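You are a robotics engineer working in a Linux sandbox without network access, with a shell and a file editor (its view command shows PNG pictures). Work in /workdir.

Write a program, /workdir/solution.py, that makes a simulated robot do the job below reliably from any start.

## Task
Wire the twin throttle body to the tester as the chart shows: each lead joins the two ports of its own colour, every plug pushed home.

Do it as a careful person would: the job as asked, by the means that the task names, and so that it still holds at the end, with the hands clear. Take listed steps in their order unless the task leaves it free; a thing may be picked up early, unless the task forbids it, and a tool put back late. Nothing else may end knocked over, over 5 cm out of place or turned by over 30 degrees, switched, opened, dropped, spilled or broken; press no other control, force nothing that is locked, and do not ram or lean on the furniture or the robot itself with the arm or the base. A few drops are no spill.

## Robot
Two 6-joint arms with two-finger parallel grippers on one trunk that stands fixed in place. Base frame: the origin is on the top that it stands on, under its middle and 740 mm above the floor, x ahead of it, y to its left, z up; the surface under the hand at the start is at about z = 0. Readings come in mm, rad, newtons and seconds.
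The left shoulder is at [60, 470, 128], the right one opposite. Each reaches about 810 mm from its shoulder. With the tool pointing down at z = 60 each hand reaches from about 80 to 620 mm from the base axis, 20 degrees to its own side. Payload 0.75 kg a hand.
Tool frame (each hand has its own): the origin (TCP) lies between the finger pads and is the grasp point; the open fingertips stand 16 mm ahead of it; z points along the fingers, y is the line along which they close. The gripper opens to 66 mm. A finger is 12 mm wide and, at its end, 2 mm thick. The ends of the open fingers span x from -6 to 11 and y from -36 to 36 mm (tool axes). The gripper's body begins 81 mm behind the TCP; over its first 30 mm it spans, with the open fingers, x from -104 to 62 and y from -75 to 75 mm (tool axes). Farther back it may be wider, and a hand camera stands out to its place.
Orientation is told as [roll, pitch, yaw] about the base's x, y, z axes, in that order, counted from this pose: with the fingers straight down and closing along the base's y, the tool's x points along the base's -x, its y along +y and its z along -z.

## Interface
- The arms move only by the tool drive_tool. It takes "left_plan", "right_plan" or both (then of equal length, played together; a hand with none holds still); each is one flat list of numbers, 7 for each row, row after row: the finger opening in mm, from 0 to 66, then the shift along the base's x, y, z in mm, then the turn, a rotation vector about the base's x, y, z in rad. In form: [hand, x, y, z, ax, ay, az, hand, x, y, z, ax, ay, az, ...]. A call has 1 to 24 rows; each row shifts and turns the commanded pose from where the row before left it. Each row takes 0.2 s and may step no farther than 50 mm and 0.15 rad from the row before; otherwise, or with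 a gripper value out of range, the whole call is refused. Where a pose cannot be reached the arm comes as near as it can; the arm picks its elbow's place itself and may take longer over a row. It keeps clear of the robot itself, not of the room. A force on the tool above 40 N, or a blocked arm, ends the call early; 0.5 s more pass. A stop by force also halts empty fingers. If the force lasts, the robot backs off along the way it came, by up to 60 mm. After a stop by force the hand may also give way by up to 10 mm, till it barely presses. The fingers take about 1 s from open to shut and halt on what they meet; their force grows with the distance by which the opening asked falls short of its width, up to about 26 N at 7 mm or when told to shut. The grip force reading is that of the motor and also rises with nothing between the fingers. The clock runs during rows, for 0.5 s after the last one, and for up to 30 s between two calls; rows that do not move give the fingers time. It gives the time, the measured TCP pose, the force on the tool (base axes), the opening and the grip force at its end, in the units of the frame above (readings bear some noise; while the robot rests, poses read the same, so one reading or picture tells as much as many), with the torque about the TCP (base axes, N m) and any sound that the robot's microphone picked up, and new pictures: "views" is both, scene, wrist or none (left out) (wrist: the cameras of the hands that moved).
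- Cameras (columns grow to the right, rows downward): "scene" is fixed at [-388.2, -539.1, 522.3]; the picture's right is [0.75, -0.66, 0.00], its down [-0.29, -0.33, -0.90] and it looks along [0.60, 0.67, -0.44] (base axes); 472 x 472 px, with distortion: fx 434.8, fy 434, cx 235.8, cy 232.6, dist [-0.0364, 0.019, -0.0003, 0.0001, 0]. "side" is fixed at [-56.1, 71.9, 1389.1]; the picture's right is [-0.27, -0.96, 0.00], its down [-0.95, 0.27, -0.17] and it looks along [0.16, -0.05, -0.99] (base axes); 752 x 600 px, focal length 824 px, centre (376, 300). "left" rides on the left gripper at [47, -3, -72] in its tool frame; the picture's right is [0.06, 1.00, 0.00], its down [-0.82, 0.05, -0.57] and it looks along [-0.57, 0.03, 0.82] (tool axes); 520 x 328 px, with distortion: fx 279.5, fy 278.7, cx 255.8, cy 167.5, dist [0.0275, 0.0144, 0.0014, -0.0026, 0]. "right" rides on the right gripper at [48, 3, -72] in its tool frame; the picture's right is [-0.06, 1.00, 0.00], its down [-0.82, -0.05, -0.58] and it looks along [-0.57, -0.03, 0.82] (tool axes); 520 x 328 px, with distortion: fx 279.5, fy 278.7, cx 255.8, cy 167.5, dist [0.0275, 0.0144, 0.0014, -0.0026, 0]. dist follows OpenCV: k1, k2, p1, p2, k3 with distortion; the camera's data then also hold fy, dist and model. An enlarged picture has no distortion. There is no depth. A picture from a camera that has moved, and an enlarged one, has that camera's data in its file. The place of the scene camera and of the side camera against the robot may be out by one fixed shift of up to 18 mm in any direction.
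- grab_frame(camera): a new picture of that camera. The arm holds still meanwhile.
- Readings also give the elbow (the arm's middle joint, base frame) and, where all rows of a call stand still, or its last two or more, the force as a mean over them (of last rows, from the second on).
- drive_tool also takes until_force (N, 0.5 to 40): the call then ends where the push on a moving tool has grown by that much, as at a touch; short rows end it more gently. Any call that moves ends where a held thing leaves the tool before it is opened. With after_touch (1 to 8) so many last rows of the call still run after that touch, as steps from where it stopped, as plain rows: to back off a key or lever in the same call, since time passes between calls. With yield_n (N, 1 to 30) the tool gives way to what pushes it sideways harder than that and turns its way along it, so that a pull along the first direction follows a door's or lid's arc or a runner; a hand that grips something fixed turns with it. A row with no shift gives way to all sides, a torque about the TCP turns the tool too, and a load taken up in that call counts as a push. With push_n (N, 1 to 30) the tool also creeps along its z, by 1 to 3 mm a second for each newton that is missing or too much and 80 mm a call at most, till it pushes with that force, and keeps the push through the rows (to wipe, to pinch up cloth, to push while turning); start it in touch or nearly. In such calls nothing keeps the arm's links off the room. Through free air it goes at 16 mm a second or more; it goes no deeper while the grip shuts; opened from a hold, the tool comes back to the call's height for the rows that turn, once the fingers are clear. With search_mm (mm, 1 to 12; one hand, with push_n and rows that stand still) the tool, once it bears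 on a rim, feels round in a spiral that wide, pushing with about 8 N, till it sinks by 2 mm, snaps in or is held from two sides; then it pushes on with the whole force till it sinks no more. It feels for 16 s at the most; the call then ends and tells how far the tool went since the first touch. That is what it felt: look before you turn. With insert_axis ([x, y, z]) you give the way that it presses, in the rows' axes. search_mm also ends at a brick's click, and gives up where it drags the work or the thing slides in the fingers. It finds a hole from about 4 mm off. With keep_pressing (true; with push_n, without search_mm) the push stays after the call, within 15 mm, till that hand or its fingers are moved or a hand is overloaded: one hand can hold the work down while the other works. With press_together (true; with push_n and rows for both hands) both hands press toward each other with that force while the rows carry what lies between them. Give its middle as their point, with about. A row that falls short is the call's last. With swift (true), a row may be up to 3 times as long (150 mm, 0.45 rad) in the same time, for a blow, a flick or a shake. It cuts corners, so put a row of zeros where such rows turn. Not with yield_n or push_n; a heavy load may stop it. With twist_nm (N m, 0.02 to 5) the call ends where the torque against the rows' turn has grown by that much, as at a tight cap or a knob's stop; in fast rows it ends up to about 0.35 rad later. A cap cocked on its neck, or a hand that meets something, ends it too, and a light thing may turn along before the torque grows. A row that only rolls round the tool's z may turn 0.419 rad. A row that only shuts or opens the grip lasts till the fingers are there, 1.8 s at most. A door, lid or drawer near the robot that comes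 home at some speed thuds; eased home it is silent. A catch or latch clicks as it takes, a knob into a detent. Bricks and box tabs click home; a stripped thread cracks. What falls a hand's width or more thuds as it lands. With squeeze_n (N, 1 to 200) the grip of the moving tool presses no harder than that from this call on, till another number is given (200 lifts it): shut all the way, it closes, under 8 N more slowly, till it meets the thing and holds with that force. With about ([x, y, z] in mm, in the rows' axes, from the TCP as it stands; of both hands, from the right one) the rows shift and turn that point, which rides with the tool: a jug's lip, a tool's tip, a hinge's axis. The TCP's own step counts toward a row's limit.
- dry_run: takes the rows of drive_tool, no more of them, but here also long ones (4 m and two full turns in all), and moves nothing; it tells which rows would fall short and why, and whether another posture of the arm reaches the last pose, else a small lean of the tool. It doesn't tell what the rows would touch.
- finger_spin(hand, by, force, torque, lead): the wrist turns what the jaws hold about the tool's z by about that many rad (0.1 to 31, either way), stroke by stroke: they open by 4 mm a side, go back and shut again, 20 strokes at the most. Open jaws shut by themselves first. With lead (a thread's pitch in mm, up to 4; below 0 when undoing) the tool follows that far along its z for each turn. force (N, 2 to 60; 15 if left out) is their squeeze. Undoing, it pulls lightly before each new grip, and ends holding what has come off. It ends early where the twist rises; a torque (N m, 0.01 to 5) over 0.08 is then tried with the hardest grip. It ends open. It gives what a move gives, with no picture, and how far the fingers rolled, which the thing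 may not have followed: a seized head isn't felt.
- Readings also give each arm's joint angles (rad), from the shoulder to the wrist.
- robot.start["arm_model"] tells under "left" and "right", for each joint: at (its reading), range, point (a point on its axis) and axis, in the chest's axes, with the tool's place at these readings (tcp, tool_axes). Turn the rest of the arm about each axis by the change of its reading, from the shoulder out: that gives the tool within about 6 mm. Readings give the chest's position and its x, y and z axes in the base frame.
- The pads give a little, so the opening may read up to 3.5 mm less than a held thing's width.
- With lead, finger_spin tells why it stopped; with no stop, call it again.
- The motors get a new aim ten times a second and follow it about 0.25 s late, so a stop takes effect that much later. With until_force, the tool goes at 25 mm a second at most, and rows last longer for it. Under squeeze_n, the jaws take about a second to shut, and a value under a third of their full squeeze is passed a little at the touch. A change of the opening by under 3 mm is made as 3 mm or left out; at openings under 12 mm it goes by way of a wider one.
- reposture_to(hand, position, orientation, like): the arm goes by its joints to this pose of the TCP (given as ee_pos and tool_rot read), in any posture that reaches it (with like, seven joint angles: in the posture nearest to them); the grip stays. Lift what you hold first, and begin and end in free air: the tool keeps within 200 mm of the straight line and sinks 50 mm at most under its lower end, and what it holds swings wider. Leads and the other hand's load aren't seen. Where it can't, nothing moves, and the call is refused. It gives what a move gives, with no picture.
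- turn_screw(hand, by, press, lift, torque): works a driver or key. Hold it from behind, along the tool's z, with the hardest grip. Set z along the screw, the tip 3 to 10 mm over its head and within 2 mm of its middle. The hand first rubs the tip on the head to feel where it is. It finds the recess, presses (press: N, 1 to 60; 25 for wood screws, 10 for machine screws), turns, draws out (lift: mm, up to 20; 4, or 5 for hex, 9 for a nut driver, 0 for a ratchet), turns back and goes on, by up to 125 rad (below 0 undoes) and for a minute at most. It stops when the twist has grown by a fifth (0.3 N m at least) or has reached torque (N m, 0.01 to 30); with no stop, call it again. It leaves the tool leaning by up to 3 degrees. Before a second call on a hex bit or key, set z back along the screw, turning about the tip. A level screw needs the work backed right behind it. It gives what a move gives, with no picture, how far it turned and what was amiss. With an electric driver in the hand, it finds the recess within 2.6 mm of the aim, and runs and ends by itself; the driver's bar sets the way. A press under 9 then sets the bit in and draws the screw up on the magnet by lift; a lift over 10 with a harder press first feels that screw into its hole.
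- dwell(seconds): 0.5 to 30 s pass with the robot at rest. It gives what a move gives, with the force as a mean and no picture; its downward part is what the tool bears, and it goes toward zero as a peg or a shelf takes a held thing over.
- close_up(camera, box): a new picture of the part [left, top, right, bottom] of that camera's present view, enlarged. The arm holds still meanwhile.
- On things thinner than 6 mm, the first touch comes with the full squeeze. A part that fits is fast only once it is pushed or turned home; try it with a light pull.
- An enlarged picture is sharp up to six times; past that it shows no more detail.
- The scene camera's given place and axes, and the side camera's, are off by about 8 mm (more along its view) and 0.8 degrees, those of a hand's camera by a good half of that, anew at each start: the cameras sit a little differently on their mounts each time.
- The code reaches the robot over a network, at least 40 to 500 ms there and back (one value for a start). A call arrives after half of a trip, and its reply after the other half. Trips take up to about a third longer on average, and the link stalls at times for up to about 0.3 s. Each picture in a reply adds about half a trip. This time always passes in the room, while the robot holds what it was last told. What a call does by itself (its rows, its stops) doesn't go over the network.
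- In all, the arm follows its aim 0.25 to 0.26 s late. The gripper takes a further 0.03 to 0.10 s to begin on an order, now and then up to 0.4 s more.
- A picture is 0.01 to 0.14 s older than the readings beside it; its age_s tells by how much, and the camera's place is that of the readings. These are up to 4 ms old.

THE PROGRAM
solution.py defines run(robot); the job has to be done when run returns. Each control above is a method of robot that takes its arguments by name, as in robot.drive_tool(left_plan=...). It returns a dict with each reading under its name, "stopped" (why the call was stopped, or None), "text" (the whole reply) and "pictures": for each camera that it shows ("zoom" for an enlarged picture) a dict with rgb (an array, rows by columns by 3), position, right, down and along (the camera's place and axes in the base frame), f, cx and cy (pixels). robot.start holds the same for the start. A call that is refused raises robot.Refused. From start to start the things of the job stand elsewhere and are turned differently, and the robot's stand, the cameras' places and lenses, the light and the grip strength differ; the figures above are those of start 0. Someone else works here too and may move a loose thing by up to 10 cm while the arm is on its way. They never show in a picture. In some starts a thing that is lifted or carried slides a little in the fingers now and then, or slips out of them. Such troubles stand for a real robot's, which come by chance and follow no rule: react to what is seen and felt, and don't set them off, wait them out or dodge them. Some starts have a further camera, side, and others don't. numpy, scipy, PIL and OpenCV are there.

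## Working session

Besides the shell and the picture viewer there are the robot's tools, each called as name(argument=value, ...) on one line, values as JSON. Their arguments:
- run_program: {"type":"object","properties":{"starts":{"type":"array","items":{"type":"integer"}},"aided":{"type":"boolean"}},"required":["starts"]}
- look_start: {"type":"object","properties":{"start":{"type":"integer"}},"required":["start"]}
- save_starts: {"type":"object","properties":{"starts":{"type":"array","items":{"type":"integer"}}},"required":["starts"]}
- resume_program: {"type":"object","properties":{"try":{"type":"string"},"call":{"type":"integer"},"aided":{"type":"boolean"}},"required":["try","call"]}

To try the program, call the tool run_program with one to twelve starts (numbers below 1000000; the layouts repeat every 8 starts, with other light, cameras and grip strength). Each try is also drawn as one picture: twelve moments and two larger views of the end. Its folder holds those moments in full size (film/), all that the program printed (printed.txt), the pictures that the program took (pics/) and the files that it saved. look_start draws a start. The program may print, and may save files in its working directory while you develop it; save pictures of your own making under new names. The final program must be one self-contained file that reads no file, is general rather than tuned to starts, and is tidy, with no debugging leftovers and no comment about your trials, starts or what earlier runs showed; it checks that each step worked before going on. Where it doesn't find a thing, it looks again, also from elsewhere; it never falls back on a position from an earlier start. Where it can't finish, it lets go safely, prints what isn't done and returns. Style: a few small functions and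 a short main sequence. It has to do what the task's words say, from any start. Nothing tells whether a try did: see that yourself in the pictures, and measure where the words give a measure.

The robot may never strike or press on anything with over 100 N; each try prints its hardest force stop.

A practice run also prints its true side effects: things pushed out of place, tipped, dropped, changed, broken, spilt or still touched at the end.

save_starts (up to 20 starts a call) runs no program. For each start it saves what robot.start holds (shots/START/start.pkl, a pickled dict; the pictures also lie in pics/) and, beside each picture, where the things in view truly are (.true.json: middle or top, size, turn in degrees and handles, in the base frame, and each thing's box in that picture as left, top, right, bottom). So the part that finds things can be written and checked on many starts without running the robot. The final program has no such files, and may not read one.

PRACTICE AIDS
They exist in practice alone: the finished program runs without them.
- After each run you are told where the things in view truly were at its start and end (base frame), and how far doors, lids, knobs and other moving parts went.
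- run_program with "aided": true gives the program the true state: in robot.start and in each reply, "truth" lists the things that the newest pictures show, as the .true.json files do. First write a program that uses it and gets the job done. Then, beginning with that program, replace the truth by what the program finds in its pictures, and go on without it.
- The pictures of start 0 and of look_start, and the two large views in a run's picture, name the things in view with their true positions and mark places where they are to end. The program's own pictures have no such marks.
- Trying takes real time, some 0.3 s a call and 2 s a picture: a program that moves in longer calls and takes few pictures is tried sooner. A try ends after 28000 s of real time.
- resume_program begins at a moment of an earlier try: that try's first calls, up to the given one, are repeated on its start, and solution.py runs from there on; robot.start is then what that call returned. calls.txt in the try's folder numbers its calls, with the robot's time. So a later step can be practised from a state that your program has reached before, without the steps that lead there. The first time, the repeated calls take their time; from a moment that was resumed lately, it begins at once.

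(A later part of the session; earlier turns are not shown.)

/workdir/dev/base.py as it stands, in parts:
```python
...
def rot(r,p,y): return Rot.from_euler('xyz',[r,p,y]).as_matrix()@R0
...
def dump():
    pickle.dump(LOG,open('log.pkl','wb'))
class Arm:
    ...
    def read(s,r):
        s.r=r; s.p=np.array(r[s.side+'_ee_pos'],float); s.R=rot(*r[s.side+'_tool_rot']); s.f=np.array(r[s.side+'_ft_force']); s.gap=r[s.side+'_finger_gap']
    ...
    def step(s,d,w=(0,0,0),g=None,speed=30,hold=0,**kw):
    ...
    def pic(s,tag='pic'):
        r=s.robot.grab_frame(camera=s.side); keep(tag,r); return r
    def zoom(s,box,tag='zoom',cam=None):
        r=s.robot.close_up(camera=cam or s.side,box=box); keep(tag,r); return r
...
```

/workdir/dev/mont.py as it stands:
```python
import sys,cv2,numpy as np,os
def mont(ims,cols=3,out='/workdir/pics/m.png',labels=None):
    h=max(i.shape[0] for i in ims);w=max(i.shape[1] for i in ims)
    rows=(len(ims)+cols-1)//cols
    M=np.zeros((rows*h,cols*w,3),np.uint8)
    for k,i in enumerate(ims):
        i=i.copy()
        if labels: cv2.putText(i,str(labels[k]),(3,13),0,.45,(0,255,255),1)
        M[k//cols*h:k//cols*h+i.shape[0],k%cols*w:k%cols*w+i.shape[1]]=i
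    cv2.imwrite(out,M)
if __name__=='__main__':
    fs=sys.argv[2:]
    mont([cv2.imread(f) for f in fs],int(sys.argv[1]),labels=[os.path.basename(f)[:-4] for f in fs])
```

run_program(starts=[0,1,2])

```text
start 0: the program ran to its end; ended at 79 s after 49 calls; force stops 0; side effects: none; picture: runs/003_start0/film.png
truly, at the start (base frame, mm): test lead middle [181.0, 232.0, 4.0]; test plug middle [289.0, 306.0, 8.0], turned -55.0 degrees; test plug middle [314.0, 270.0, 8.0], turned -56.0 degrees; test lead middle [128.0, -215.0, 3.0]; test plug middle [224.0, -117.0, 8.0], turned -54.0 degrees; test plug middle [250.0, -152.0, 8.0], turned -54.0 degrees; test lead middle [50.0, 184.0, 4.0]; test plug middle [181.0, 224.0, 8.0], turned -82.0 degrees; test plug middle [187.0, 181.0, 8.0], turned -84.0 degrees; test lead middle [-26.0, -149.0, 2.0]; test plug middle [109.0, -129.0, 8.0], turned -91.0 degrees; test plug middle [108.0, -173.0, 8.0], turned -91.0 degrees; test lead middle [117.0, 148.0, 3.0]; test plug middle [254.0, 119.0, 8.0], turned -112.0 degrees; test plug middle [231.0, 80.0, 8.0], turned -105.0 degrees; wiring chart middle [612.0, 103.0, 133.0], turned -93.0 degrees
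truly, at the end (base frame, mm): test lead middle [181.0, 232.0, 4.0]; test plug middle [289.0, 306.0, 8.0], turned -55.0 degrees; test plug middle [314.0, 270.0, 8.0], turned -56.0 degrees; test lead middle [128.0, -215.0, 3.0]; test plug middle [224.0, -117.0, 8.0], turned -54.0 degrees; test plug middle [250.0, -152.0, 8.0], turned -54.0 degrees; test lead middle [50.0, 184.0, 4.0]; test plug middle [181.0, 224.0, 8.0], turned -82.0 degrees; test plug middle [187.0, 181.0, 8.0], turned -84.0 degrees; test lead middle [-26.0, -149.0, 2.0]; test plug middle [109.0, -129.0, 8.0], turned -91.0 degrees; test plug middle [108.0, -173.0, 8.0], turned -91.0 degrees; test lead middle [117.0, 148.0, 3.0]; test plug middle [254.0, 119.0, 8.0], turned -112.0 degrees; test plug middle [231.0, 80.0, 8.0], turned -105.0 degrees; wiring chart middle [612.0, 103.0, 133.0], turned -93.0 degrees
.8 14.6 -4.5  7.1  9.4] tau [ 0.13  0.86 -0.01  0.13 -0.4   0.03]
 [-2. -2. -2. -2. -2. -2.] q [ 4.6 -8.6 13.5 -3.6  1.2  4.7] ik [ 5.7 -7.2 14.  -3.9  0.2  4.9] tau [ 0.17  1.2   0.5   0.11 -0.2   0.05]
 [-5. -5. -5. -5. -5. -5.] q [ 3.6 -9.6 13.5 -9.6  1.2  0.7] ik [  3.4  -9.1  12.7 -11.    1.1   1.9] tau [ 0.25  1.45  1.02  0.18 -0.05  0.04]
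 [-20. -20. -20. -20. -20. -20.] q [-14.4 -23.6  -0.5 -19.6 -14.8 -15.3] ik [-14.1 -23.1  -0.8 -19.9 -14.1 -15.4] tau [0.47 1.09 1.01 0.38 0.17 0.11]
 [-40. -40. -40. -40. -40. -40.] q [-31.4 -39.6 -24.5 -40.6 -29.8 -37.3] ik [-31.4 -39.7 -25.7 -41.7 -28.7 -37.6] tau [0.2  1.51 1.4  0.27 0.23 0.12]
 [0. 0. 0. 0. 0. 0.] q [ -0.4 -25.6  -0.5 -10.6   5.2   4.7] ik [  0.2 -26.7   0.9 -10.8   4.6   5.3] tau [-0.13 -0.62 -0.98 -0.18 -0.38 -0.1 ]
 [40. 40. 40. 40. 40. 40.] q [36.6 14.4 43.5 30.4 43.2 39.7] ik [35.7 12.8 44.8 32.1 41.  36.7] tau [-0.09 -0.84 -0.83 -0.16 -0.15 -0.08]
 [0. 0. 0. 0. 0. 0.] q [ 6.6 -4.6 20.5 -2.6  1.2  9.7] ik [ 8.4 -4.1 20.9 -4.   1.5 11.6] tau [0.22 1.56 1.42 0.26 0.17 0.11]
 [-40. -40. -40. -40. -40. -40.] q [-33.4 -39.6 -26.5 -40.6 -28.8 -30.3] ik [-31.2 -39.8 -25.6 -42.4 -28.4 -30.2] tau [0.34 1.27 1.22 0.35 0.25 0.1 ]
 [0. 0. 0. 0. 0. 0.] q [ -5.4 -29.6   6.5  -5.6  -0.8  -4.3] ik [ -4.  -28.    5.3  -6.4   0.2  -2.2] tau [-0.11 -0.89 -1.2  -0.23 -0.37 -0.11]
hold [0. 0. 0. 0. 0. 0.] q [ -0.4 -25.6   8.5  -5.6   5.2   0.7] ik [ -0.8 -25.8   8.4  -5.8   4.3   0.9] tau [-0.59 -0.38  0.26 -0.34  0.32 -0.07]
dither [20. 20. 20. 20. 20. 20.] q [24.6  5.4 31.5 13.4 24.2 23.7] ik [24.4  4.6 31.8 13.8 22.6 24.1] tau [0.26 0.31 0.8  0.12 0.29 0.03]
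dither [-20. -20. -20. -20. -20. -20.] q [-19.4 -34.6 -10.5 -23.6 -17.8 -15.3] ik [-19.4 -34.2 -10.7 -24.4 -18.3 -15.2] tau [-0.06  0.25  0.82 -0.01  0.48 -0.03]
dither [0. 0. 0. 0. 0. 0.] q [  1.6 -18.6   6.5  -3.6   5.2   2.7] ik [  1.3 -18.4   7.5  -4.5   4.1   0.7] tau [ 0.21 -0.13 -0.    0.11  0.08 -0.07]
dither [4. 4. 4. 4. 4. 4.] q [ 6.6 -9.6 17.5 -2.6  6.2  7.7] ik [ 6.1 -9.4 17.3 -1.2  5.1  8.4] tau [-0.02  0.34  0.24 -0.01  0.06 -0.03]
dither [8. 8. 8. 8. 8. 8.] q [11.6 -4.6 15.5  6.4 15.2 12.7] ik [11.  -3.2 15.2  6.7 14.9 11.7] tau [0.24 0.41 0.61 0.13 0.14 0.06]
dither [6. 6. 6. 6. 6. 6.] q [ 4.6 -9.6 15.5  6.4  8.2  5.7] ik [  5.  -10.4  14.3   5.9   9.2   6.1] tau [ 0.03 -0.21 -0.35  0.01 -0.09 -0.03]
dither [0. 0. 0. 0. 0. 0.] q [ 4.6 -4.6  1.5 -5.6  5.2  7.7] ik [ 3.9 -4.4  1.  -5.2  6.4  5.5] tau [ 0.16  0.41 -1.05  0.03 -0.99 -0.06]

start 1: the program ran to its end; ended at 73 s after 49 calls; force stops 0; side effects: none; picture: runs/003_start1/film.png
truly, at the start (base frame, mm): test lead middle [123.0, 184.0, 3.0]; test plug middle [258.0, 161.0, 8.0], turned -109.0 degrees; test plug middle [244.0, 120.0, 8.0], turned -109.0 degrees; test lead middle [23.0, -236.0, 4.0]; test plug middle [161.0, -203.0, 8.0], turned -82.0 degrees; test plug middle [153.0, -232.0, 8.0], turned -84.0 degrees; test lead middle [89.0, -108.0, 4.0]; test plug middle [193.0, -18.0, 8.0], turned -59.0 degrees; test plug middle [217.0, -58.0, 8.0], turned -55.0 degrees; test lead middle [133.0, -240.0, 11.0]; test plug middle [258.0, -266.0, 8.0], turned 83.0 degrees; test plug middle [256.0, -306.0, 8.0], turned 61.0 degrees; test lead middle [55.0, -144.0, 3.0]; test plug middle [192.0, -113.0, 8.0], turned -85.0 degrees; test plug middle [189.0,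 -167.0, 8.0], turned -93.0 degrees; wiring chart middle [556.0, -96.0, 133.0], turned -85.0 degrees
truly, at the end (base frame, mm): test lead middle [123.0, 184.0, 3.0]; test plug middle [258.0, 161.0, 8.0], turned -109.0 degrees; test plug middle [244.0, 120.0, 8.0], turned -109.0 degrees; test lead middle [23.0, -236.0, 4.0]; test plug middle [161.0, -203.0, 8.0], turned -82.0 degrees; test plug middle [153.0, -232.0, 8.0], turned -84.0 degrees; test lead middle [89.0, -108.0, 4.0]; test plug middle [193.0, -18.0, 8.0], turned -59.0 degrees; test plug middle [217.0, -58.0, 8.0], turned -55.0 degrees; test lead middle [133.0, -240.0, 11.0]; test plug middle [258.0, -266.0, 8.0], turned 83.0 degrees; test plug middle [256.0, -306.0, 8.0], turned 61.0 degrees; test lead middle [55.0, -144.0, 3.0]; test plug middle [192.0, -113.0, 8.0], turned -85.0 degrees; test plug middle [189.0, -167.0, 8.0], turned -93.0 degrees; wiring chart middle [556.0, -96.0, 133.0], turned -85.0 degrees
  7.   11.5   8.4 -14.8  12.   12. ] ik [  7.6  11.7   7.6 -15.1  12.6  12.4] tau [-0.    1.27  0.75  0.11 -0.1   0.12]
 [-5. -5. -5. -5. -5. -5.] q [  7.    5.5   6.4 -19.8   3.   12. ] ik [  7.2   7.    5.4 -20.6   3.4  11.9] tau [ 0.1   0.78  0.04  0.08 -0.3   0.08]
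 [-20. -20. -20. -20. -20. -20.] q [ -7.   -9.5  -5.6 -35.8 -11.    5. ] ik [ -6.7  -8.5  -7.1 -35.5 -10.3   4.2] tau [ 0.08  1.06  0.53  0.17 -0.14  0.1 ]
 [-40. -40. -40. -40. -40. -40.] q [-26.  -27.5 -28.6 -58.8 -29.  -16. ] ik [-25.6 -27.3 -28.8 -58.1 -26.8 -17.2] tau [ 0.23  1.51  0.98  0.31 -0.05  0.1 ]
 [0. 0. 0. 0. 0. 0.] q [  7.   -8.5  -2.6 -23.8   3.   10. ] ik [  6.3  -9.4  -0.2 -22.9   1.5   9.4] tau [-0.16 -0.75 -0.76 -0.2  -0.17 -0.11]
 [40. 40. 40. 40. 40. 40.] q [45.  30.5 38.4 22.2 43.  52. ] ik [44.1 29.4 38.7 22.4 43.  49.8] tau [ 0.14 -0.56 -0.56 -0.11 -0.19 -0.16]
 [0. 0. 0. 0. 0. 0.] q [ 14.   11.5  11.4 -10.8  13.   19. ] ik [ 13.2  11.1  12.5 -11.6  13.5  18.8] tau [-0.14  1.29  0.83  0.08 -0.07  0.1 ]
 [-40. -40. -40. -40. -40. -40.] q [-28.  -30.5 -26.6 -54.8 -30.  -25. ] ik [-29.1 -29.7 -27.2 -53.9 -28.1 -27. ] tau [-0.1   1.6   1.41  0.14  0.2   0.07]
 [0. 0. 0. 0. 0. 0.] q [  5.   -8.5  -3.6 -21.8   5.   12. ] ik [  5.3  -7.2  -4.7 -21.5   5.7  10. ] tau [ 0.21 -0.56 -0.6  -0.06 -0.13 -0.11]
hold [0. 0. 0. 0. 0. 0.] q [  5.   -8.5  -2.6 -19.8   5.   13. ] ik [  6.   -7.3  -2.5 -20.1   5.5  14.2] tau [-0.4  -0.64 -0.54 -0.35 -0.11 -0.09]
dither [20. 20. 20. 20. 20. 20.] q [28.  21.5 24.4  1.2 33.  33. ] ik [27.9 21.5 22.6  1.5 32.4 31.3] tau [ 0.11  0.43  0.41  0.03 -0.05 -0.09]
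dither [-20. -20. -20. -20. -20. -20.] q [-10.  -20.5 -12.6 -35.8 -11.   -1. ] ik [ -9.1 -19.9 -13.7 -37.1 -10.5  -0.5] tau [0.14 0.09 0.41 0.05 0.16 0.03]
dither [0. 0. 0. 0. 0. 0.] q [ 11.    2.5   3.4 -17.8   8.   15. ] ik [ 10.4   3.2   1.6 -19.5   6.9  14.6] tau [-0.27 -0.31 -1.16 -0.22 -0.51  0.02]
dither [4. 4. 4. 4. 4. 4.] q [ 14.    5.5   8.4 -10.8  12.   19. ] ik [ 13.    4.3   8.9 -10.6  10.9  18.4] tau [ 0.24  0.45  0.43  0.06 -0.03 -0.02]
dither [8. 8. 8. 8. 8. 8.] q [ 19.    7.5  13.4 -10.8  19.   26. ] ik [17.3  6.7 13.9 -9.5 17.4 24.2] tau [ 0.26  0.34  0.95  0.17  0.46 -0.  ]
dither [6. 6. 6. 6. 6. 6.] q [ 14.    4.5  13.4 -12.8  15.   19. ] ik [ 14.    3.9  14.5 -12.   15.1  19.7] tau [-0.18  0.15  0.38 -0.14  0.21 -0.1 ]
dither [0. 0. 0. 0. 0. 0.] q [ 11.   -2.5   8.4 -17.8   8.   15. ] ik [ 10.1  -2.5   7.9 -16.7   7.8  13.4] tau [-0.13  0.39  0.44 -0.01  0.21 -0.02]

start 2: the program ran to its end; ended at 62 s after 49 calls; force stops 0; side effects: none; picture: runs/003_start2/film.png
truly, at the start (base frame, mm): test lead middle [119.0, 260.0, 3.0]; test plug middle [252.0, 295.0, 8.0], turned -84.0 degrees; test plug middle [256.0, 252.0, 8.0], turned -84.0 degrees; test lead middle [119.0, -101.0, 3.0]; test plug middle [215.0, -4.0, 8.0], turned -54.0 degrees; test plug middle [241.0, -40.0, 8.0], turned -54.0 degrees; test lead middle [73.0, 146.0, 4.0]; test plug middle [203.0, 193.0, 8.0], turned -79.0 degrees; test plug middle [209.0, 154.0, 8.0], turned -80.0 degrees; test lead middle [37.0, -177.0, 4.0]; test plug middle [165.0, -128.0, 8.0], turned -77.0 degrees; test plug middle [175.0, -171.0, 8.0], turned -79.0 degrees; test lead middle [57.0, 92.0, 4.0]; test plug middle [190.0, 93.0, 8.0], turned -101.0 degrees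; test plug middle [189.0, 48.0, 8.0], turned -101.0 degrees; wiring chart middle [577.0, 221.0, 133.0], turned -93.0 degrees
truly, at the end (base frame, mm): test lead middle [119.0, 260.0, 3.0]; test plug middle [252.0, 295.0, 8.0], turned -84.0 degrees; test plug middle [256.0, 252.0, 8.0], turned -84.0 degrees; test lead middle [119.0, -101.0, 3.0]; test plug middle [215.0, -4.0, 8.0], turned -54.0 degrees; test plug middle [241.0, -40.0, 8.0], turned -54.0 degrees; test lead middle [73.0, 146.0, 4.0]; test plug middle [203.0, 193.0, 8.0], turned -79.0 degrees; test plug middle [209.0, 154.0, 8.0], turned -80.0 degrees; test lead middle [37.0, -177.0, 4.0]; test plug middle [165.0, -128.0, 8.0], turned -77.0 degrees; test plug middle [175.0, -171.0, 8.0], turned -79.0 degrees; test lead middle [57.0, 92.0, 4.0]; test plug middle [190.0, 93.0, 8.0], turned -101.0 degrees; test plug middle [189.0, 48.0, 8.0], turned -101.0 degrees; wiring chart middle [577.0, 221.0, 133.0], turned -93.0 degrees
tau [ 0.38  1.11  0.29  0.32 -0.29  0.11]
 [-2. -2. -2. -2. -2. -2.] q [11.7  0.6 24.4 -9.7 -3.9 12.6] ik [10.3  1.1 24.5 -9.3 -4.3 11.3] tau [ 0.05  1.44  0.78  0.16 -0.17  0.1 ]
 [-5. -5. -5. -5. -5. -5.] q [  8.7   0.6  17.4 -12.7  -5.9  11.6] ik [  9.    1.1  16.4 -13.5  -3.8  11.4] tau [0.18 1.38 1.22 0.24 0.01 0.12]
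 [-20. -20. -20. -20. -20. -20.] q [ -9.3 -13.4   6.4 -26.7 -22.9  -2.4] ik [ -8.  -13.5   5.3 -27.4 -21.7  -1.5] tau [-0.04  1.51  1.39  0.12  0.22  0.1 ]
 [-40. -40. -40. -40. -40. -40.] q [-28.3 -34.4 -14.6 -47.7 -36.9 -27.4] ik [-27.1 -33.6 -15.6 -47.5 -36.7 -26.6] tau [0.46 1.41 1.19 0.43 0.14 0.12]
 [0. 0. 0. 0. 0. 0.] q [  1.7 -15.4   4.4 -10.7  -1.9   2.6] ik [  1.6 -15.4   4.9 -12.4  -1.3   3.4] tau [ 0.05 -0.83 -0.97 -0.1  -0.28 -0.1 ]
 [40. 40. 40. 40. 40. 40.] q [48.7 21.6 50.4 23.3 31.1 52.6] ik [47.1 22.9 49.3 24.5 33.  52.2] tau [-0.41 -0.74 -0.63 -0.41 -0.09 -0.12]
 [0. 0. 0. 0. 0. 0.] q [11.7  7.6 25.4 -7.7 -1.9 18.6] ik [12.   8.6 24.3 -8.8 -1.3 17.8] tau [0.15 1.15 1.15 0.2  0.22 0.1 ]
 [-40. -40. -40. -40. -40. -40.] q [-30.3 -30.4 -16.6 -47.7 -35.9 -27.4] ik [-29.1 -31.7 -16.3 -47.1 -36.5 -26.7] tau [-0.04  1.45  1.26  0.09  0.17  0.03]
 [0. 0. 0. 0. 0. 0.] q [ -2.3 -13.4   6.4 -14.7  -8.9   4.6] ik [ -0.2 -13.2   7.1 -15.2  -9.3   6.5] tau [-0.32 -1.26 -1.22 -0.34 -0.24 -0.13]
hold [0. 0. 0. 0. 0. 0.] q [ -0.3 -11.4  10.4 -12.7  -7.9   4.6] ik [ -0.6 -11.8   8.3 -13.4  -6.7   5.6] tau [-0.19 -0.58 -0.6  -0.24 -0.17 -0.1 ]
dither [20. 20. 20. 20. 20. 20.] q [27.7 16.6 39.4  9.3 22.1 30.6] ik [26.9 16.4 40.4  9.3 21.  31.5] tau [ 0.23  0.66  1.11  0.06  0.42 -0.07]
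dither [-20. -20. -20. -20. -20. -20.] q [-16.3 -20.4  -5.6 -30.7 -21.9 -15.4] ik [-16.  -20.8  -5.7 -28.9 -20.9 -14.6] tau [-0.22  0.4   0.38 -0.18  0.08 -0.03]
dither [0. 0. 0. 0. 0. 0.] q [  6.7  -6.4  11.4 -12.7   5.1   9.6] ik [  6.8  -5.4  11.8 -13.4   4.9   9.1] tau [-0.16  0.43  2.04 -0.2   1.05 -0.05]
dither [4. 4. 4. 4. 4. 4.] q [10.7 -1.4 22.4 -9.7  3.1 12.6] ik [ 9.1 -1.5 20.8 -7.9  3.9 13.6] tau [-0.08  0.21  1.31 -0.13  0.69 -0.09]
dither [8. 8. 8. 8. 8. 8.] q [17.7  9.6 18.4  1.3 10.1 19.6] ik [16.2  8.2 20.4  1.2  9.  19.5] tau [-0.03  0.45  0.66  0.02  0.13  0.11]
dither [6. 6. 6. 6. 6. 6.] q [11.7  4.6 18.4 -5.7  6.1 14.6] ik [11.4  4.5 18.8 -5.1  5.6 13. ] tau [-0.17  0.28 -0.68 -0.2  -0.7  -0.08]
dither [0. 0. 0. 0. 0. 0.] q [ 6.7 -6.4 15.4 -9.7 -0.9  9.6] ik [  7.   -6.9  16.1 -10.5  -1.   10.4] tau [ 0.02  0.18  0.21 -0.07 -0.04 -0.04]
```

```bash
cd /workdir; head -2 runs/003_start1/printed.txt | cut -c1-900; sed -n 3,26p runs/003_start1/printed.txt | sed 's/ik \[[^]]*\]//' ; head -5 runs/003_start1/calls.txt | cut -c1-300
```

```text
{'stopped': None, 'text': 'every row is in reach', 'every row is in reach': '', 'pictures': {}}
{'stopped': None, 'text': 'left hand would fall short: row 1 (row 1: joint 5 at its end (1 is at the shoulder); short by 842.0 mm and 0.0 rad; no clear posture reaches the last pose from here)', 'left hand would fall short': 'row 1 (row 1: joint 5 at its end (1 is at the shoulder); short by 842.0 mm and 0.0 rad; no clear posture reaches the last pose from here)', 'pictures': {}}
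 [0. 0. 0. 0. 0. 0.] q [  4.   -6.5  15.4 -10.8   6.    3. ]  tau [-0.11  0.5   1.91 -0.07  1.11 -0.08]
 [10. 10. 10. 10. 10. 10.] q [ 19.    0.5  17.4 -10.8  10.   24. ]  tau [-0.18 -0.73 -0.72 -0.15 -0.17 -0.06]
 [20. 20. 20. 20. 20. 20.] q [25.  11.5 22.4  2.2 24.  26. ]  tau [-0.36 -0.4  -0.2  -0.34  0.01 -0.11]
 [25. 25. 25. 25. 25. 25.] q [32.  16.5 25.4  2.2 31.  38. ]  tau [-0.06 -0.8  -0.71 -0.21 -0.12 -0.13]
 [30. 30. 30. 30. 30. 30.] q [33.  19.5 31.4 11.2 34.  40. ]  tau [-0.05 -0.74 -0.47 -0.14 -0.01 -0.06]
 [33. 33. 33. 33. 33. 33.] q [40.  21.5 34.4 13.2 34.  45. ]  tau [-0.01 -0.89 -0.99 -0.12 -0.27 -0.05]
 [36. 36. 36. 36. 36. 36.] q [42.  26.5 38.4 16.2 40.  45. ]  tau [-0.19 -0.73 -1.05 -0.21 -0.33 -0.12]
 [39. 39. 39. 39. 39. 39.] q [47.  30.5 39.4 20.2 43.  50. ]  tau [ 0.   -0.4  -0.25 -0.09  0.01  0.01]
 [42. 42. 42. 42. 42. 42.] q [47.  33.5 43.4 23.2 47.  48. ]  tau [-0.25 -0.78 -0.63 -0.17 -0.03 -0.07]
 [45. 45. 45. 45. 45. 45.] q [51.  35.5 44.4 23.2 48.  60. ]  tau [ 0.08 -0.63 -0.49 -0.09 -0.02 -0.1 ]
 [50. 50. 50. 50. 50. 50.] q [54.  38.5 50.4 29.2 54.  62. ]  tau [ 0.06 -0.93 -0.8  -0.04 -0.04 -0.08]
 [45. 45. 45. 45. 45. 45.] q [54.  40.5 50.4 29.2 54.  62. ]  tau [0.31 0.26 0.23 0.17 0.11 0.03]
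 [40. 40. 40. 40. 40. 40.] q [54.  40.5 50.4 22.2 48.  60. ]  tau [0.56 0.66 0.55 0.42 0.07 0.09]
 [35. 35. 35. 35. 35. 35.] q [49.  40.5 48.4 20.2 41.  55. ]  tau [ 0.03  0.73  0.37  0.17 -0.08  0.14]
 [30. 30. 30. 30. 30. 30.] q [40.  40.5 41.4 18.2 40.  40. ]  tau [0.16 1.12 1.01 0.24 0.02 0.11]
 [25. 25. 25. 25. 25. 25.] q [40.  37.5 38.4  6.2 36.  40. ]  tau [ 0.1   1.49  0.98  0.19 -0.13  0.04]
 [20. 20. 20. 20. 20. 20.] q [35.  32.5 32.4  4.2 33.  38. ]  tau [-0.23  1.14  0.81  0.07  0.    0.14]
 [15. 15. 15. 15. 15. 15.] q [26.  26.5 27.4  2.2 27.  33. ]  tau [ 0.24  1.32  0.69  0.29 -0.29  0.13]
 [10. 10. 10. 10. 10. 10.] q [26.  21.5 20.4 -7.8 22.  33. ]  tau [-0.09  1.06  0.35  0.05 -0.27  0.06]
 [7. 7. 7. 7. 7. 7.] q [21.  14.5 20.4 -7.8 13.  29. ]  tau [-0.01  0.69 -0.05  0.06 -0.35  0.09]
 [4. 4. 4. 4. 4. 4.] q [ 19.   14.5  18.4 -14.8  12.   22. ]  tau [ 0.04  1.22  0.31  0.13 -0.37  0.08]
 [1. 1. 1. 1. 1. 1.] q [ 12.   12.5  10.4 -14.8  12.   17. ]  tau [ 0.02  1.2   0.87  0.1  -0.07  0.09]
 [-2. -2. -2. -2. -2. -2.] q [  7.   11.5   8.4 -14.8  12.   12. ]  tau [-0.    1.27  0.75  0.11 -0.1   0.12]
 [-5. -5. -5. -5. -5. -5.] q [  7.    5.5   6.4 -19.8   3.   12. ]  tau [ 0.1   0.78  0.04  0.08 -0.3   0.08]
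1 0.2 s dry_run
2 0.4 s dry_run
3 3.8 s drive_tool
4 4.7 s drive_tool
5 5.7 s drive_tool
```

```bash
cd /workdir; python3 - <<'EOF'
s=open('dev/base.py').read()
s=s.replace("LOG=[]\n","LOG=[]\nimport builtins\n_F=[]\ndef print(*a):\n    if not _F: _F.append(open('dbg.txt','w'))\n    builtins.print(*a,file=_F[0],flush=True)\nnp.set_printoptions(suppress=True,linewidth=200,precision=2)\n")
open('dev/base.py','w').write(s)
EOF
cat dev/base.py > solution.py; cat >> solution.py <<'EOF'
def settle(A,p,R,n=2,**kw):
    for i in range(n):
        A.step((np.array(p)-A.p)*(1 if i==0 else .9),Rot.from_matrix(R@A.R.T).as_rotvec(),**kw)
def run(robot):
    L,R=Arm(robot,'left'),Arm(robot,'right')
    settle(R,[200,-200,250],rot(0,0,0),1)
    settle(L,[200,100,250],rot(0,0,0),1)
    Rg=rot(0,0,np.radians(-15))
    settle(L,[231,80,70],Rg)
    for g in (66,30,16,0):
        L.step([0,0,0],g=g,hold=2); L.zoom([130,20,390,184],'fin')
    settle(L,[231,80,40],Rg,g=36); L.zoom([130,20,390,184],'pre')
    L.step([0,0,-45],speed=4,until_force=10); print(L.r['text'])
    L.zoom([130,20,390,184],'down')
    L.step([0,0,6]); L.step([0,0,0],g=0,hold=3); L.zoom([130,20,390,184],'grip')
    settle(L,[231,80,60],rot(0,0,0)); L.pic(); L.zoom([180,70,340,171],'held')
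    L.zoom([200,200,330,330],cam='scene')
    settle(L,[200,160,70],rot(0,0,0)); L.pic()
    settle(R,[170,-180,70],rot(0,0,0)); R.pic()
    R.step([0,0,0],g=0,hold=2); R.pic()
    settle(R,[150,-180,70],rot(0,-.5,0)); R.pic()
    R.zoom([260,150,460,350],cam='scene')
    dump()
EOF
```

```text
(no output)
```

run_program(starts=[0], aided=true)

```text
start 0: the program ran to its end; ended at 46 s after 37 calls; force stops 0; side effects: twin orange b is still touched; picture: runs/004_start0/film.png
truly, at the start (base frame, mm): test lead middle [181.0, 232.0, 4.0]; test plug middle [289.0, 306.0, 8.0], turned -55.0 degrees; test plug middle [314.0, 270.0, 8.0], turned -56.0 degrees; test lead middle [128.0, -215.0, 3.0]; test plug middle [224.0, -117.0, 8.0], turned -54.0 degrees; test plug middle [250.0, -152.0, 8.0], turned -54.0 degrees; test lead middle [50.0, 184.0, 4.0]; test plug middle [181.0, 224.0, 8.0], turned -82.0 degrees; test plug middle [187.0, 181.0, 8.0], turned -84.0 degrees; test lead middle [-26.0, -149.0, 2.0]; test plug middle [109.0, -129.0, 8.0], turned -91.0 degrees; test plug middle [108.0, -173.0, 8.0], turned -91.0 degrees; test lead middle [117.0, 148.0, 3.0]; test plug middle [254.0, 119.0, 8.0], turned -112.0 degrees; test plug middle [231.0, 80.0, 8.0], turned -105.0 degrees; wiring chart middle [612.0, 103.0, 133.0], turned -93.0 degrees
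truly, at the end (base frame, mm): test lead middle [181.0, 232.0, 4.0]; test plug middle [289.0, 306.0, 8.0], turned -55.0 degrees; test plug middle [314.0, 270.0, 8.0], turned -56.0 degrees; test lead middle [128.0, -215.0, 3.0]; test plug middle [224.0, -117.0, 8.0], turned -54.0 degrees; test plug middle [250.0, -152.0, 8.0], turned -54.0 degrees; test lead middle [49.0, 184.0, 4.0]; test plug middle [181.0, 224.0, 8.0], turned -82.0 degrees; test plug middle [187.0, 180.0, 8.0], turned -83.0 degrees; test lead middle [-26.0, -149.0, 2.0]; test plug middle [109.0, -129.0, 8.0], turned -91.0 degrees; test plug middle [108.0, -173.0, 8.0], turned -91.0 degrees; test lead middle [104.0, 156.0, 15.0]; test plug middle [254.0, 119.0, 8.0], turned -113.0 degrees; test plug middle [199.0, 154.0, 66.0], turned -90.0 degrees; wiring chart middle [612.0, 103.0, 133.0], turned -93.0 degrees
```

```bash
cd /workdir/runs/004_start0; grep '^ t' dbg.txt | cut -d q -f1 | sed -n 9,20p;grep -v '^ t' dbg.txt | grep -v -e ^left_ -e ^right_ ; cd pics; python3 /workdir/dev/mont.py 3 $(ls *.png | grep -v ^000)
```

```text
 t 18.2 cmd [235.1  75.3  38.7] p [233.9  75.4  46. ] rot [-0.012, -0.012, -0.267] F [ 0.8 -1.3  2. ] T [0.1, -0.01, -0.11] gap 36.0 0.0 None 
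 t 19.3 cmd [232.4  79.4  33.3] p [232.   79.2  40.9] rot [-0.003, -0.002, -0.263] F [-0.2 -1.1  1.8] T [-0.07, -0.09, -0.08] gap 36.0 0.1 None 
 t 22.9 cmd [232.4  79.4 -11.7] p [231.4  81.3  14.2] rot [-0.002, 0.0, -0.262] F [-1.2  1.2  1. ] T [-0.09, -0.03, 0.03] gap 35.9 0.0 stopped in row 10 (left hand): the force on the tool changed by as much as was asked; the commanded pose now lies on the row's line, as far along as the tool got 
 t 24.5 cmd [232.4  79.4  -5.7] p [229.8  84.6  14.7] rot [0.014, 0.014, -0.262] F [-1.2  1.1 -3.4] T [-0.02, -0.06, -0.02] gap 36.0 0.1 None 
 t 26.6 cmd [232.4  79.4  -5.7] p [230.   84.3  15.2] rot [0.014, 0.012, -0.262] F [-1.2  1.3  0.5] T [-0.03, -0.02, 0.01] gap 14.5 26.0 None 
 t 28.8 cmd [233.4  75.1  39.1] p [233.   81.   55.8] rot [0.009, -0.003, -0.005] F [-0.1  0.5 -4.1] T [-0.06, 0.0, -0.09] gap 14.5 26.3 None 
 t 29.9 cmd [231.6  74.2  42.9] p [232.4  80.2  59.2] rot [0.004, -0.004, 0.005] F [ 1.1  0.8 -4.4] T [-0.01, -0.05, -0.14] gap 14.5 25.9 None 
 t 33.1 cmd [199.2 154.   53.7] p [200.4 153.   79.9] rot [-0.019, -0.009, 0.0] F [ 2.1 -6.3 -0.1] T [0.05, 0.0, 0.06] gap 14.5 25.9 None 
 t 34.3 cmd [198.9 160.3  44.8] p [198.3 158.9  73.4] rot [-0.014, -0.004, -0.002] F [ 1.  -4.5  0.4] T [0.05, -0.04, 0.05] gap 14.5 26.0 None 
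 t 37.4 cmd [ 166.9 -182.1   66.7] p [ 168.9 -183.3   71.9] rot [0.009, -0.007, 0.0] F [ 0.2 -0.8  1.7] T [0.07, -0.02, 0.03] gap 66.0 0.1 None 
 t 38.5 cmd [ 167.9 -179.1   65. ] p [ 167.1 -184.4   67.1] rot [-0.009, 0.007, -0.004] F [-2.5 -5.  -1.3] T [0.08, -0.04, -0.08] gap 66.0 0.1 None 
 t 41.4 cmd [ 167.9 -179.1   65. ] p [ 167.8 -183.7   67.1] rot [-0.01, 0.005, -0.003] F [-1.1 -5.9  0. ] T [0.07, -0.07, -0.02] gap 0.0 20.2 None 
time: 22.9
left joints allow a turn about the tool's z of: [3.84, -2.094]
chest position: [0.1, 0.2, 128.2]
chest axes: [[1.0, 0.0, 0.0], [0.0, 1.0, 0.0], [0.0, 0.0, 1.0]]
stopped in row 10 (left hand): the force on the tool changed by as much as was asked; the commanded pose now lies on the row's line, as far along as the tool got
```

View /workdir/pics/m.png

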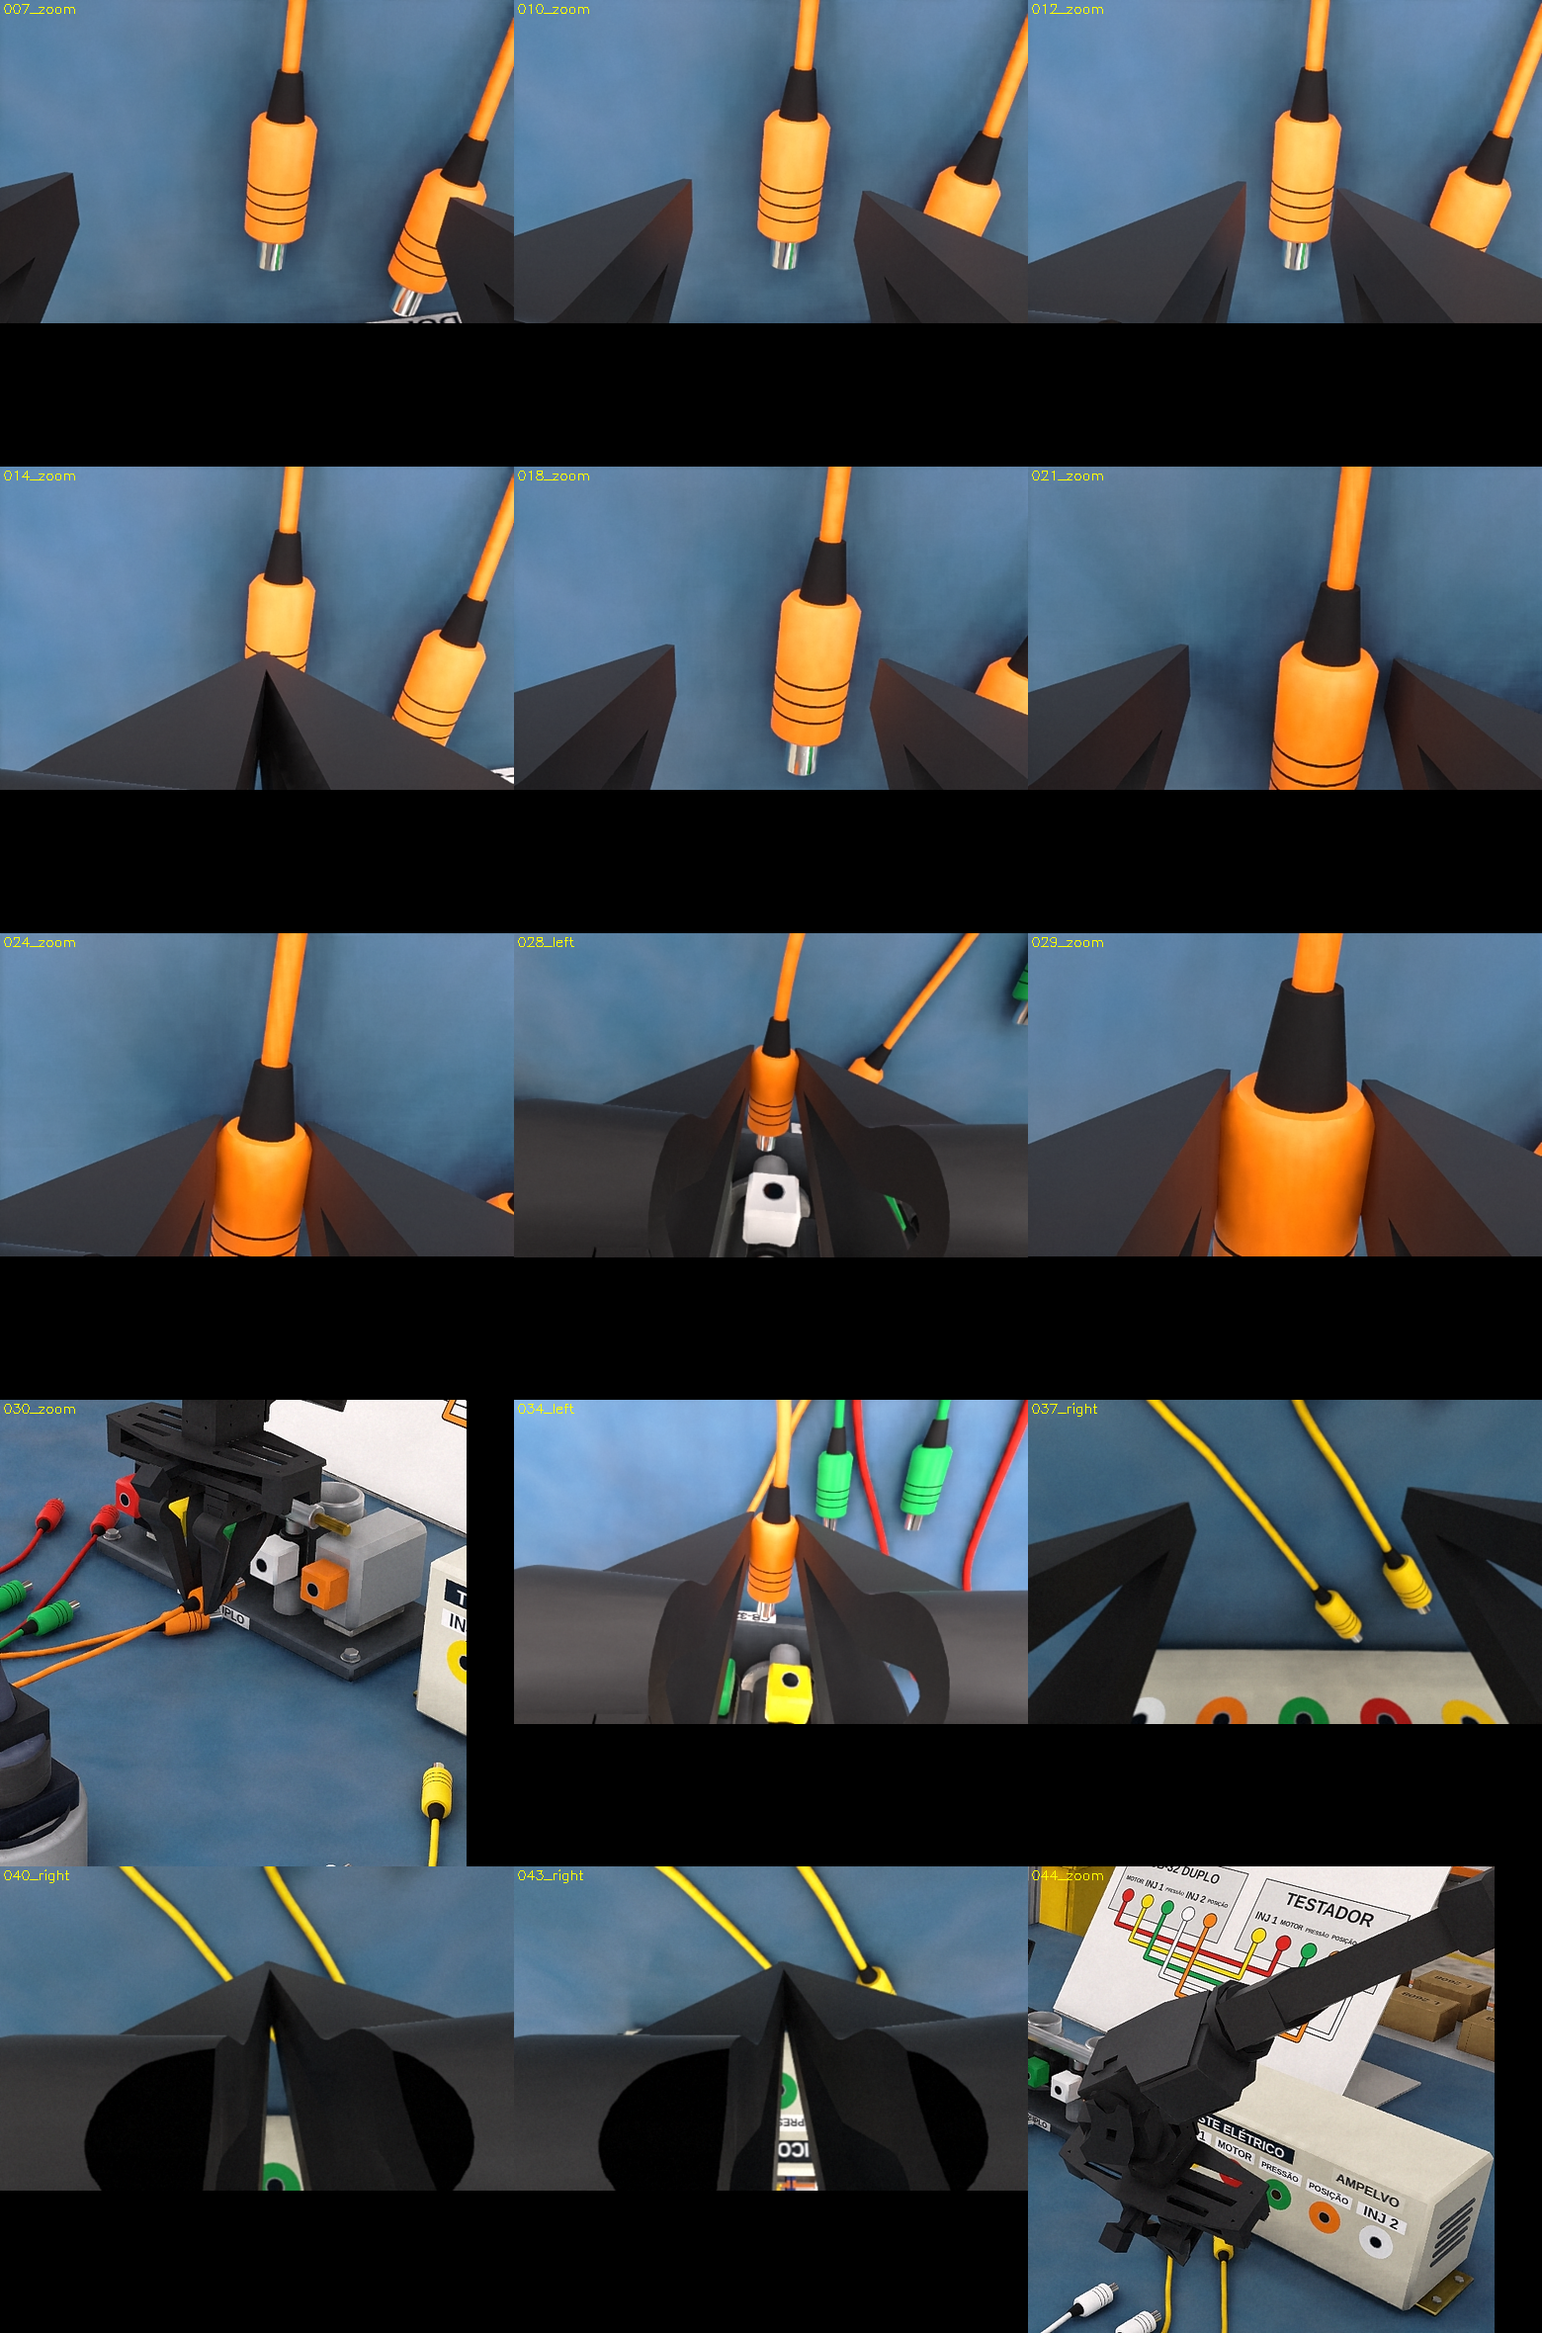

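```bash
cd /workdir; cat >> dev/base.py <<'EOF'
def settle(A,p,R,n=2,**kw):
    for i in range(n):
        A.step((np.array(p)-A.p)*(1 if i==0 else .9),Rot.from_matrix(R@A.R.T).as_rotvec(),**kw)
EOF
cat dev/base.py > solution.py; cat >> solution.py <<'EOF'
def run(robot):
    L,R=Arm(robot,'left'),Arm(robot,'right')
    settle(R,[200,-200,250],rot(0,0,0),1)
    settle(L,[200,150,250],rot(0,0,0),1); L.zoom([130,70,390,234],'thr')
    settle(L,[160,160,170],rot(0,-.3,0),1); L.zoom([130,70,390,234],'thr')
    settle(L,[260,150,85],rot(0,0,0)); L.zoom([130,130,390,294],'thr')
    settle(L,[290,150,65],rot(0,0,0)); L.zoom([170,150,330,251],'thr'); L.zoom([207,170,294,225],'thr')
    settle(L,[200,300,250],rot(0,0,0),1)
    settle(R,[130,-170,170],rot(0,-.3,0),1); R.zoom([130,70,390,234],'tes')
    settle(R,[240,-170,85],rot(0,0,0)); R.zoom([130,130,390,294],'tes')
    settle(R,[270,-170,65],rot(0,0,0)); R.zoom([190,140,350,241],'tes'); R.zoom([230,160,317,215],'tes')
    settle(R,[150,-170,85],rot(0,0,0),1)
    settle(R,[108,-173,55],rot(0,0,1.57)); R.zoom([180,20,360,133],'side')
    settle(R,[224,-117,55],rot(0,0,-.9)); R.zoom([180,20,360,133],'side')
    dump()
EOF
```

```text
(no output)
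```

run_program(starts=[0], aided=true)

```text
start 0: the program ran to its end; ended at 40 s after 29 calls; force stops 0; side effects: none; picture: runs/005_start0/film.png
truly, at the start (base frame, mm): test lead middle [181.0, 232.0, 4.0]; test plug middle [289.0, 306.0, 8.0], turned -55.0 degrees; test plug middle [314.0, 270.0, 8.0], turned -56.0 degrees; test lead middle [128.0, -215.0, 3.0]; test plug middle [224.0, -117.0, 8.0], turned -54.0 degrees; test plug middle [250.0, -152.0, 8.0], turned -54.0 degrees; test lead middle [50.0, 184.0, 4.0]; test plug middle [181.0, 224.0, 8.0], turned -82.0 degrees; test plug middle [187.0, 181.0, 8.0], turned -84.0 degrees; test lead middle [-26.0, -149.0, 2.0]; test plug middle [109.0, -129.0, 8.0], turned -91.0 degrees; test plug middle [108.0, -173.0, 8.0], turned -91.0 degrees; test lead middle [117.0, 148.0, 3.0]; test plug middle [254.0, 119.0, 8.0], turned -112.0 degrees; test plug middle [231.0, 80.0, 8.0], turned -105.0 degrees; wiring chart middle [612.0, 103.0, 133.0], turned -93.0 degrees
truly, at the end (base frame, mm): test lead middle [181.0, 232.0, 4.0]; test plug middle [289.0, 306.0, 8.0], turned -55.0 degrees; test plug middle [314.0, 270.0, 8.0], turned -56.0 degrees; test lead middle [128.0, -215.0, 3.0]; test plug middle [224.0, -117.0, 8.0], turned -54.0 degrees; test plug middle [250.0, -152.0, 8.0], turned -54.0 degrees; test lead middle [50.0, 184.0, 4.0]; test plug middle [181.0, 224.0, 8.0], turned -82.0 degrees; test plug middle [187.0, 181.0, 8.0], turned -84.0 degrees; test lead middle [-26.0, -149.0, 2.0]; test plug middle [109.0, -129.0, 8.0], turned -91.0 degrees; test plug middle [108.0, -173.0, 8.0], turned -91.0 degrees; test lead middle [117.0, 148.0, 3.0]; test plug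 middle [254.0, 119.0, 8.0], turned -112.0 degrees; test plug middle [231.0, 80.0, 8.0], turned -105.0 degrees; wiring chart middle [612.0, 103.0, 133.0], turned -93.0 degrees
```

```bash
cd /workdir/runs/005_start0;  cd pics; python3 /workdir/dev/mont.py 3 $(ls *.png | grep -v ^000)
```

```text
(no output)
```

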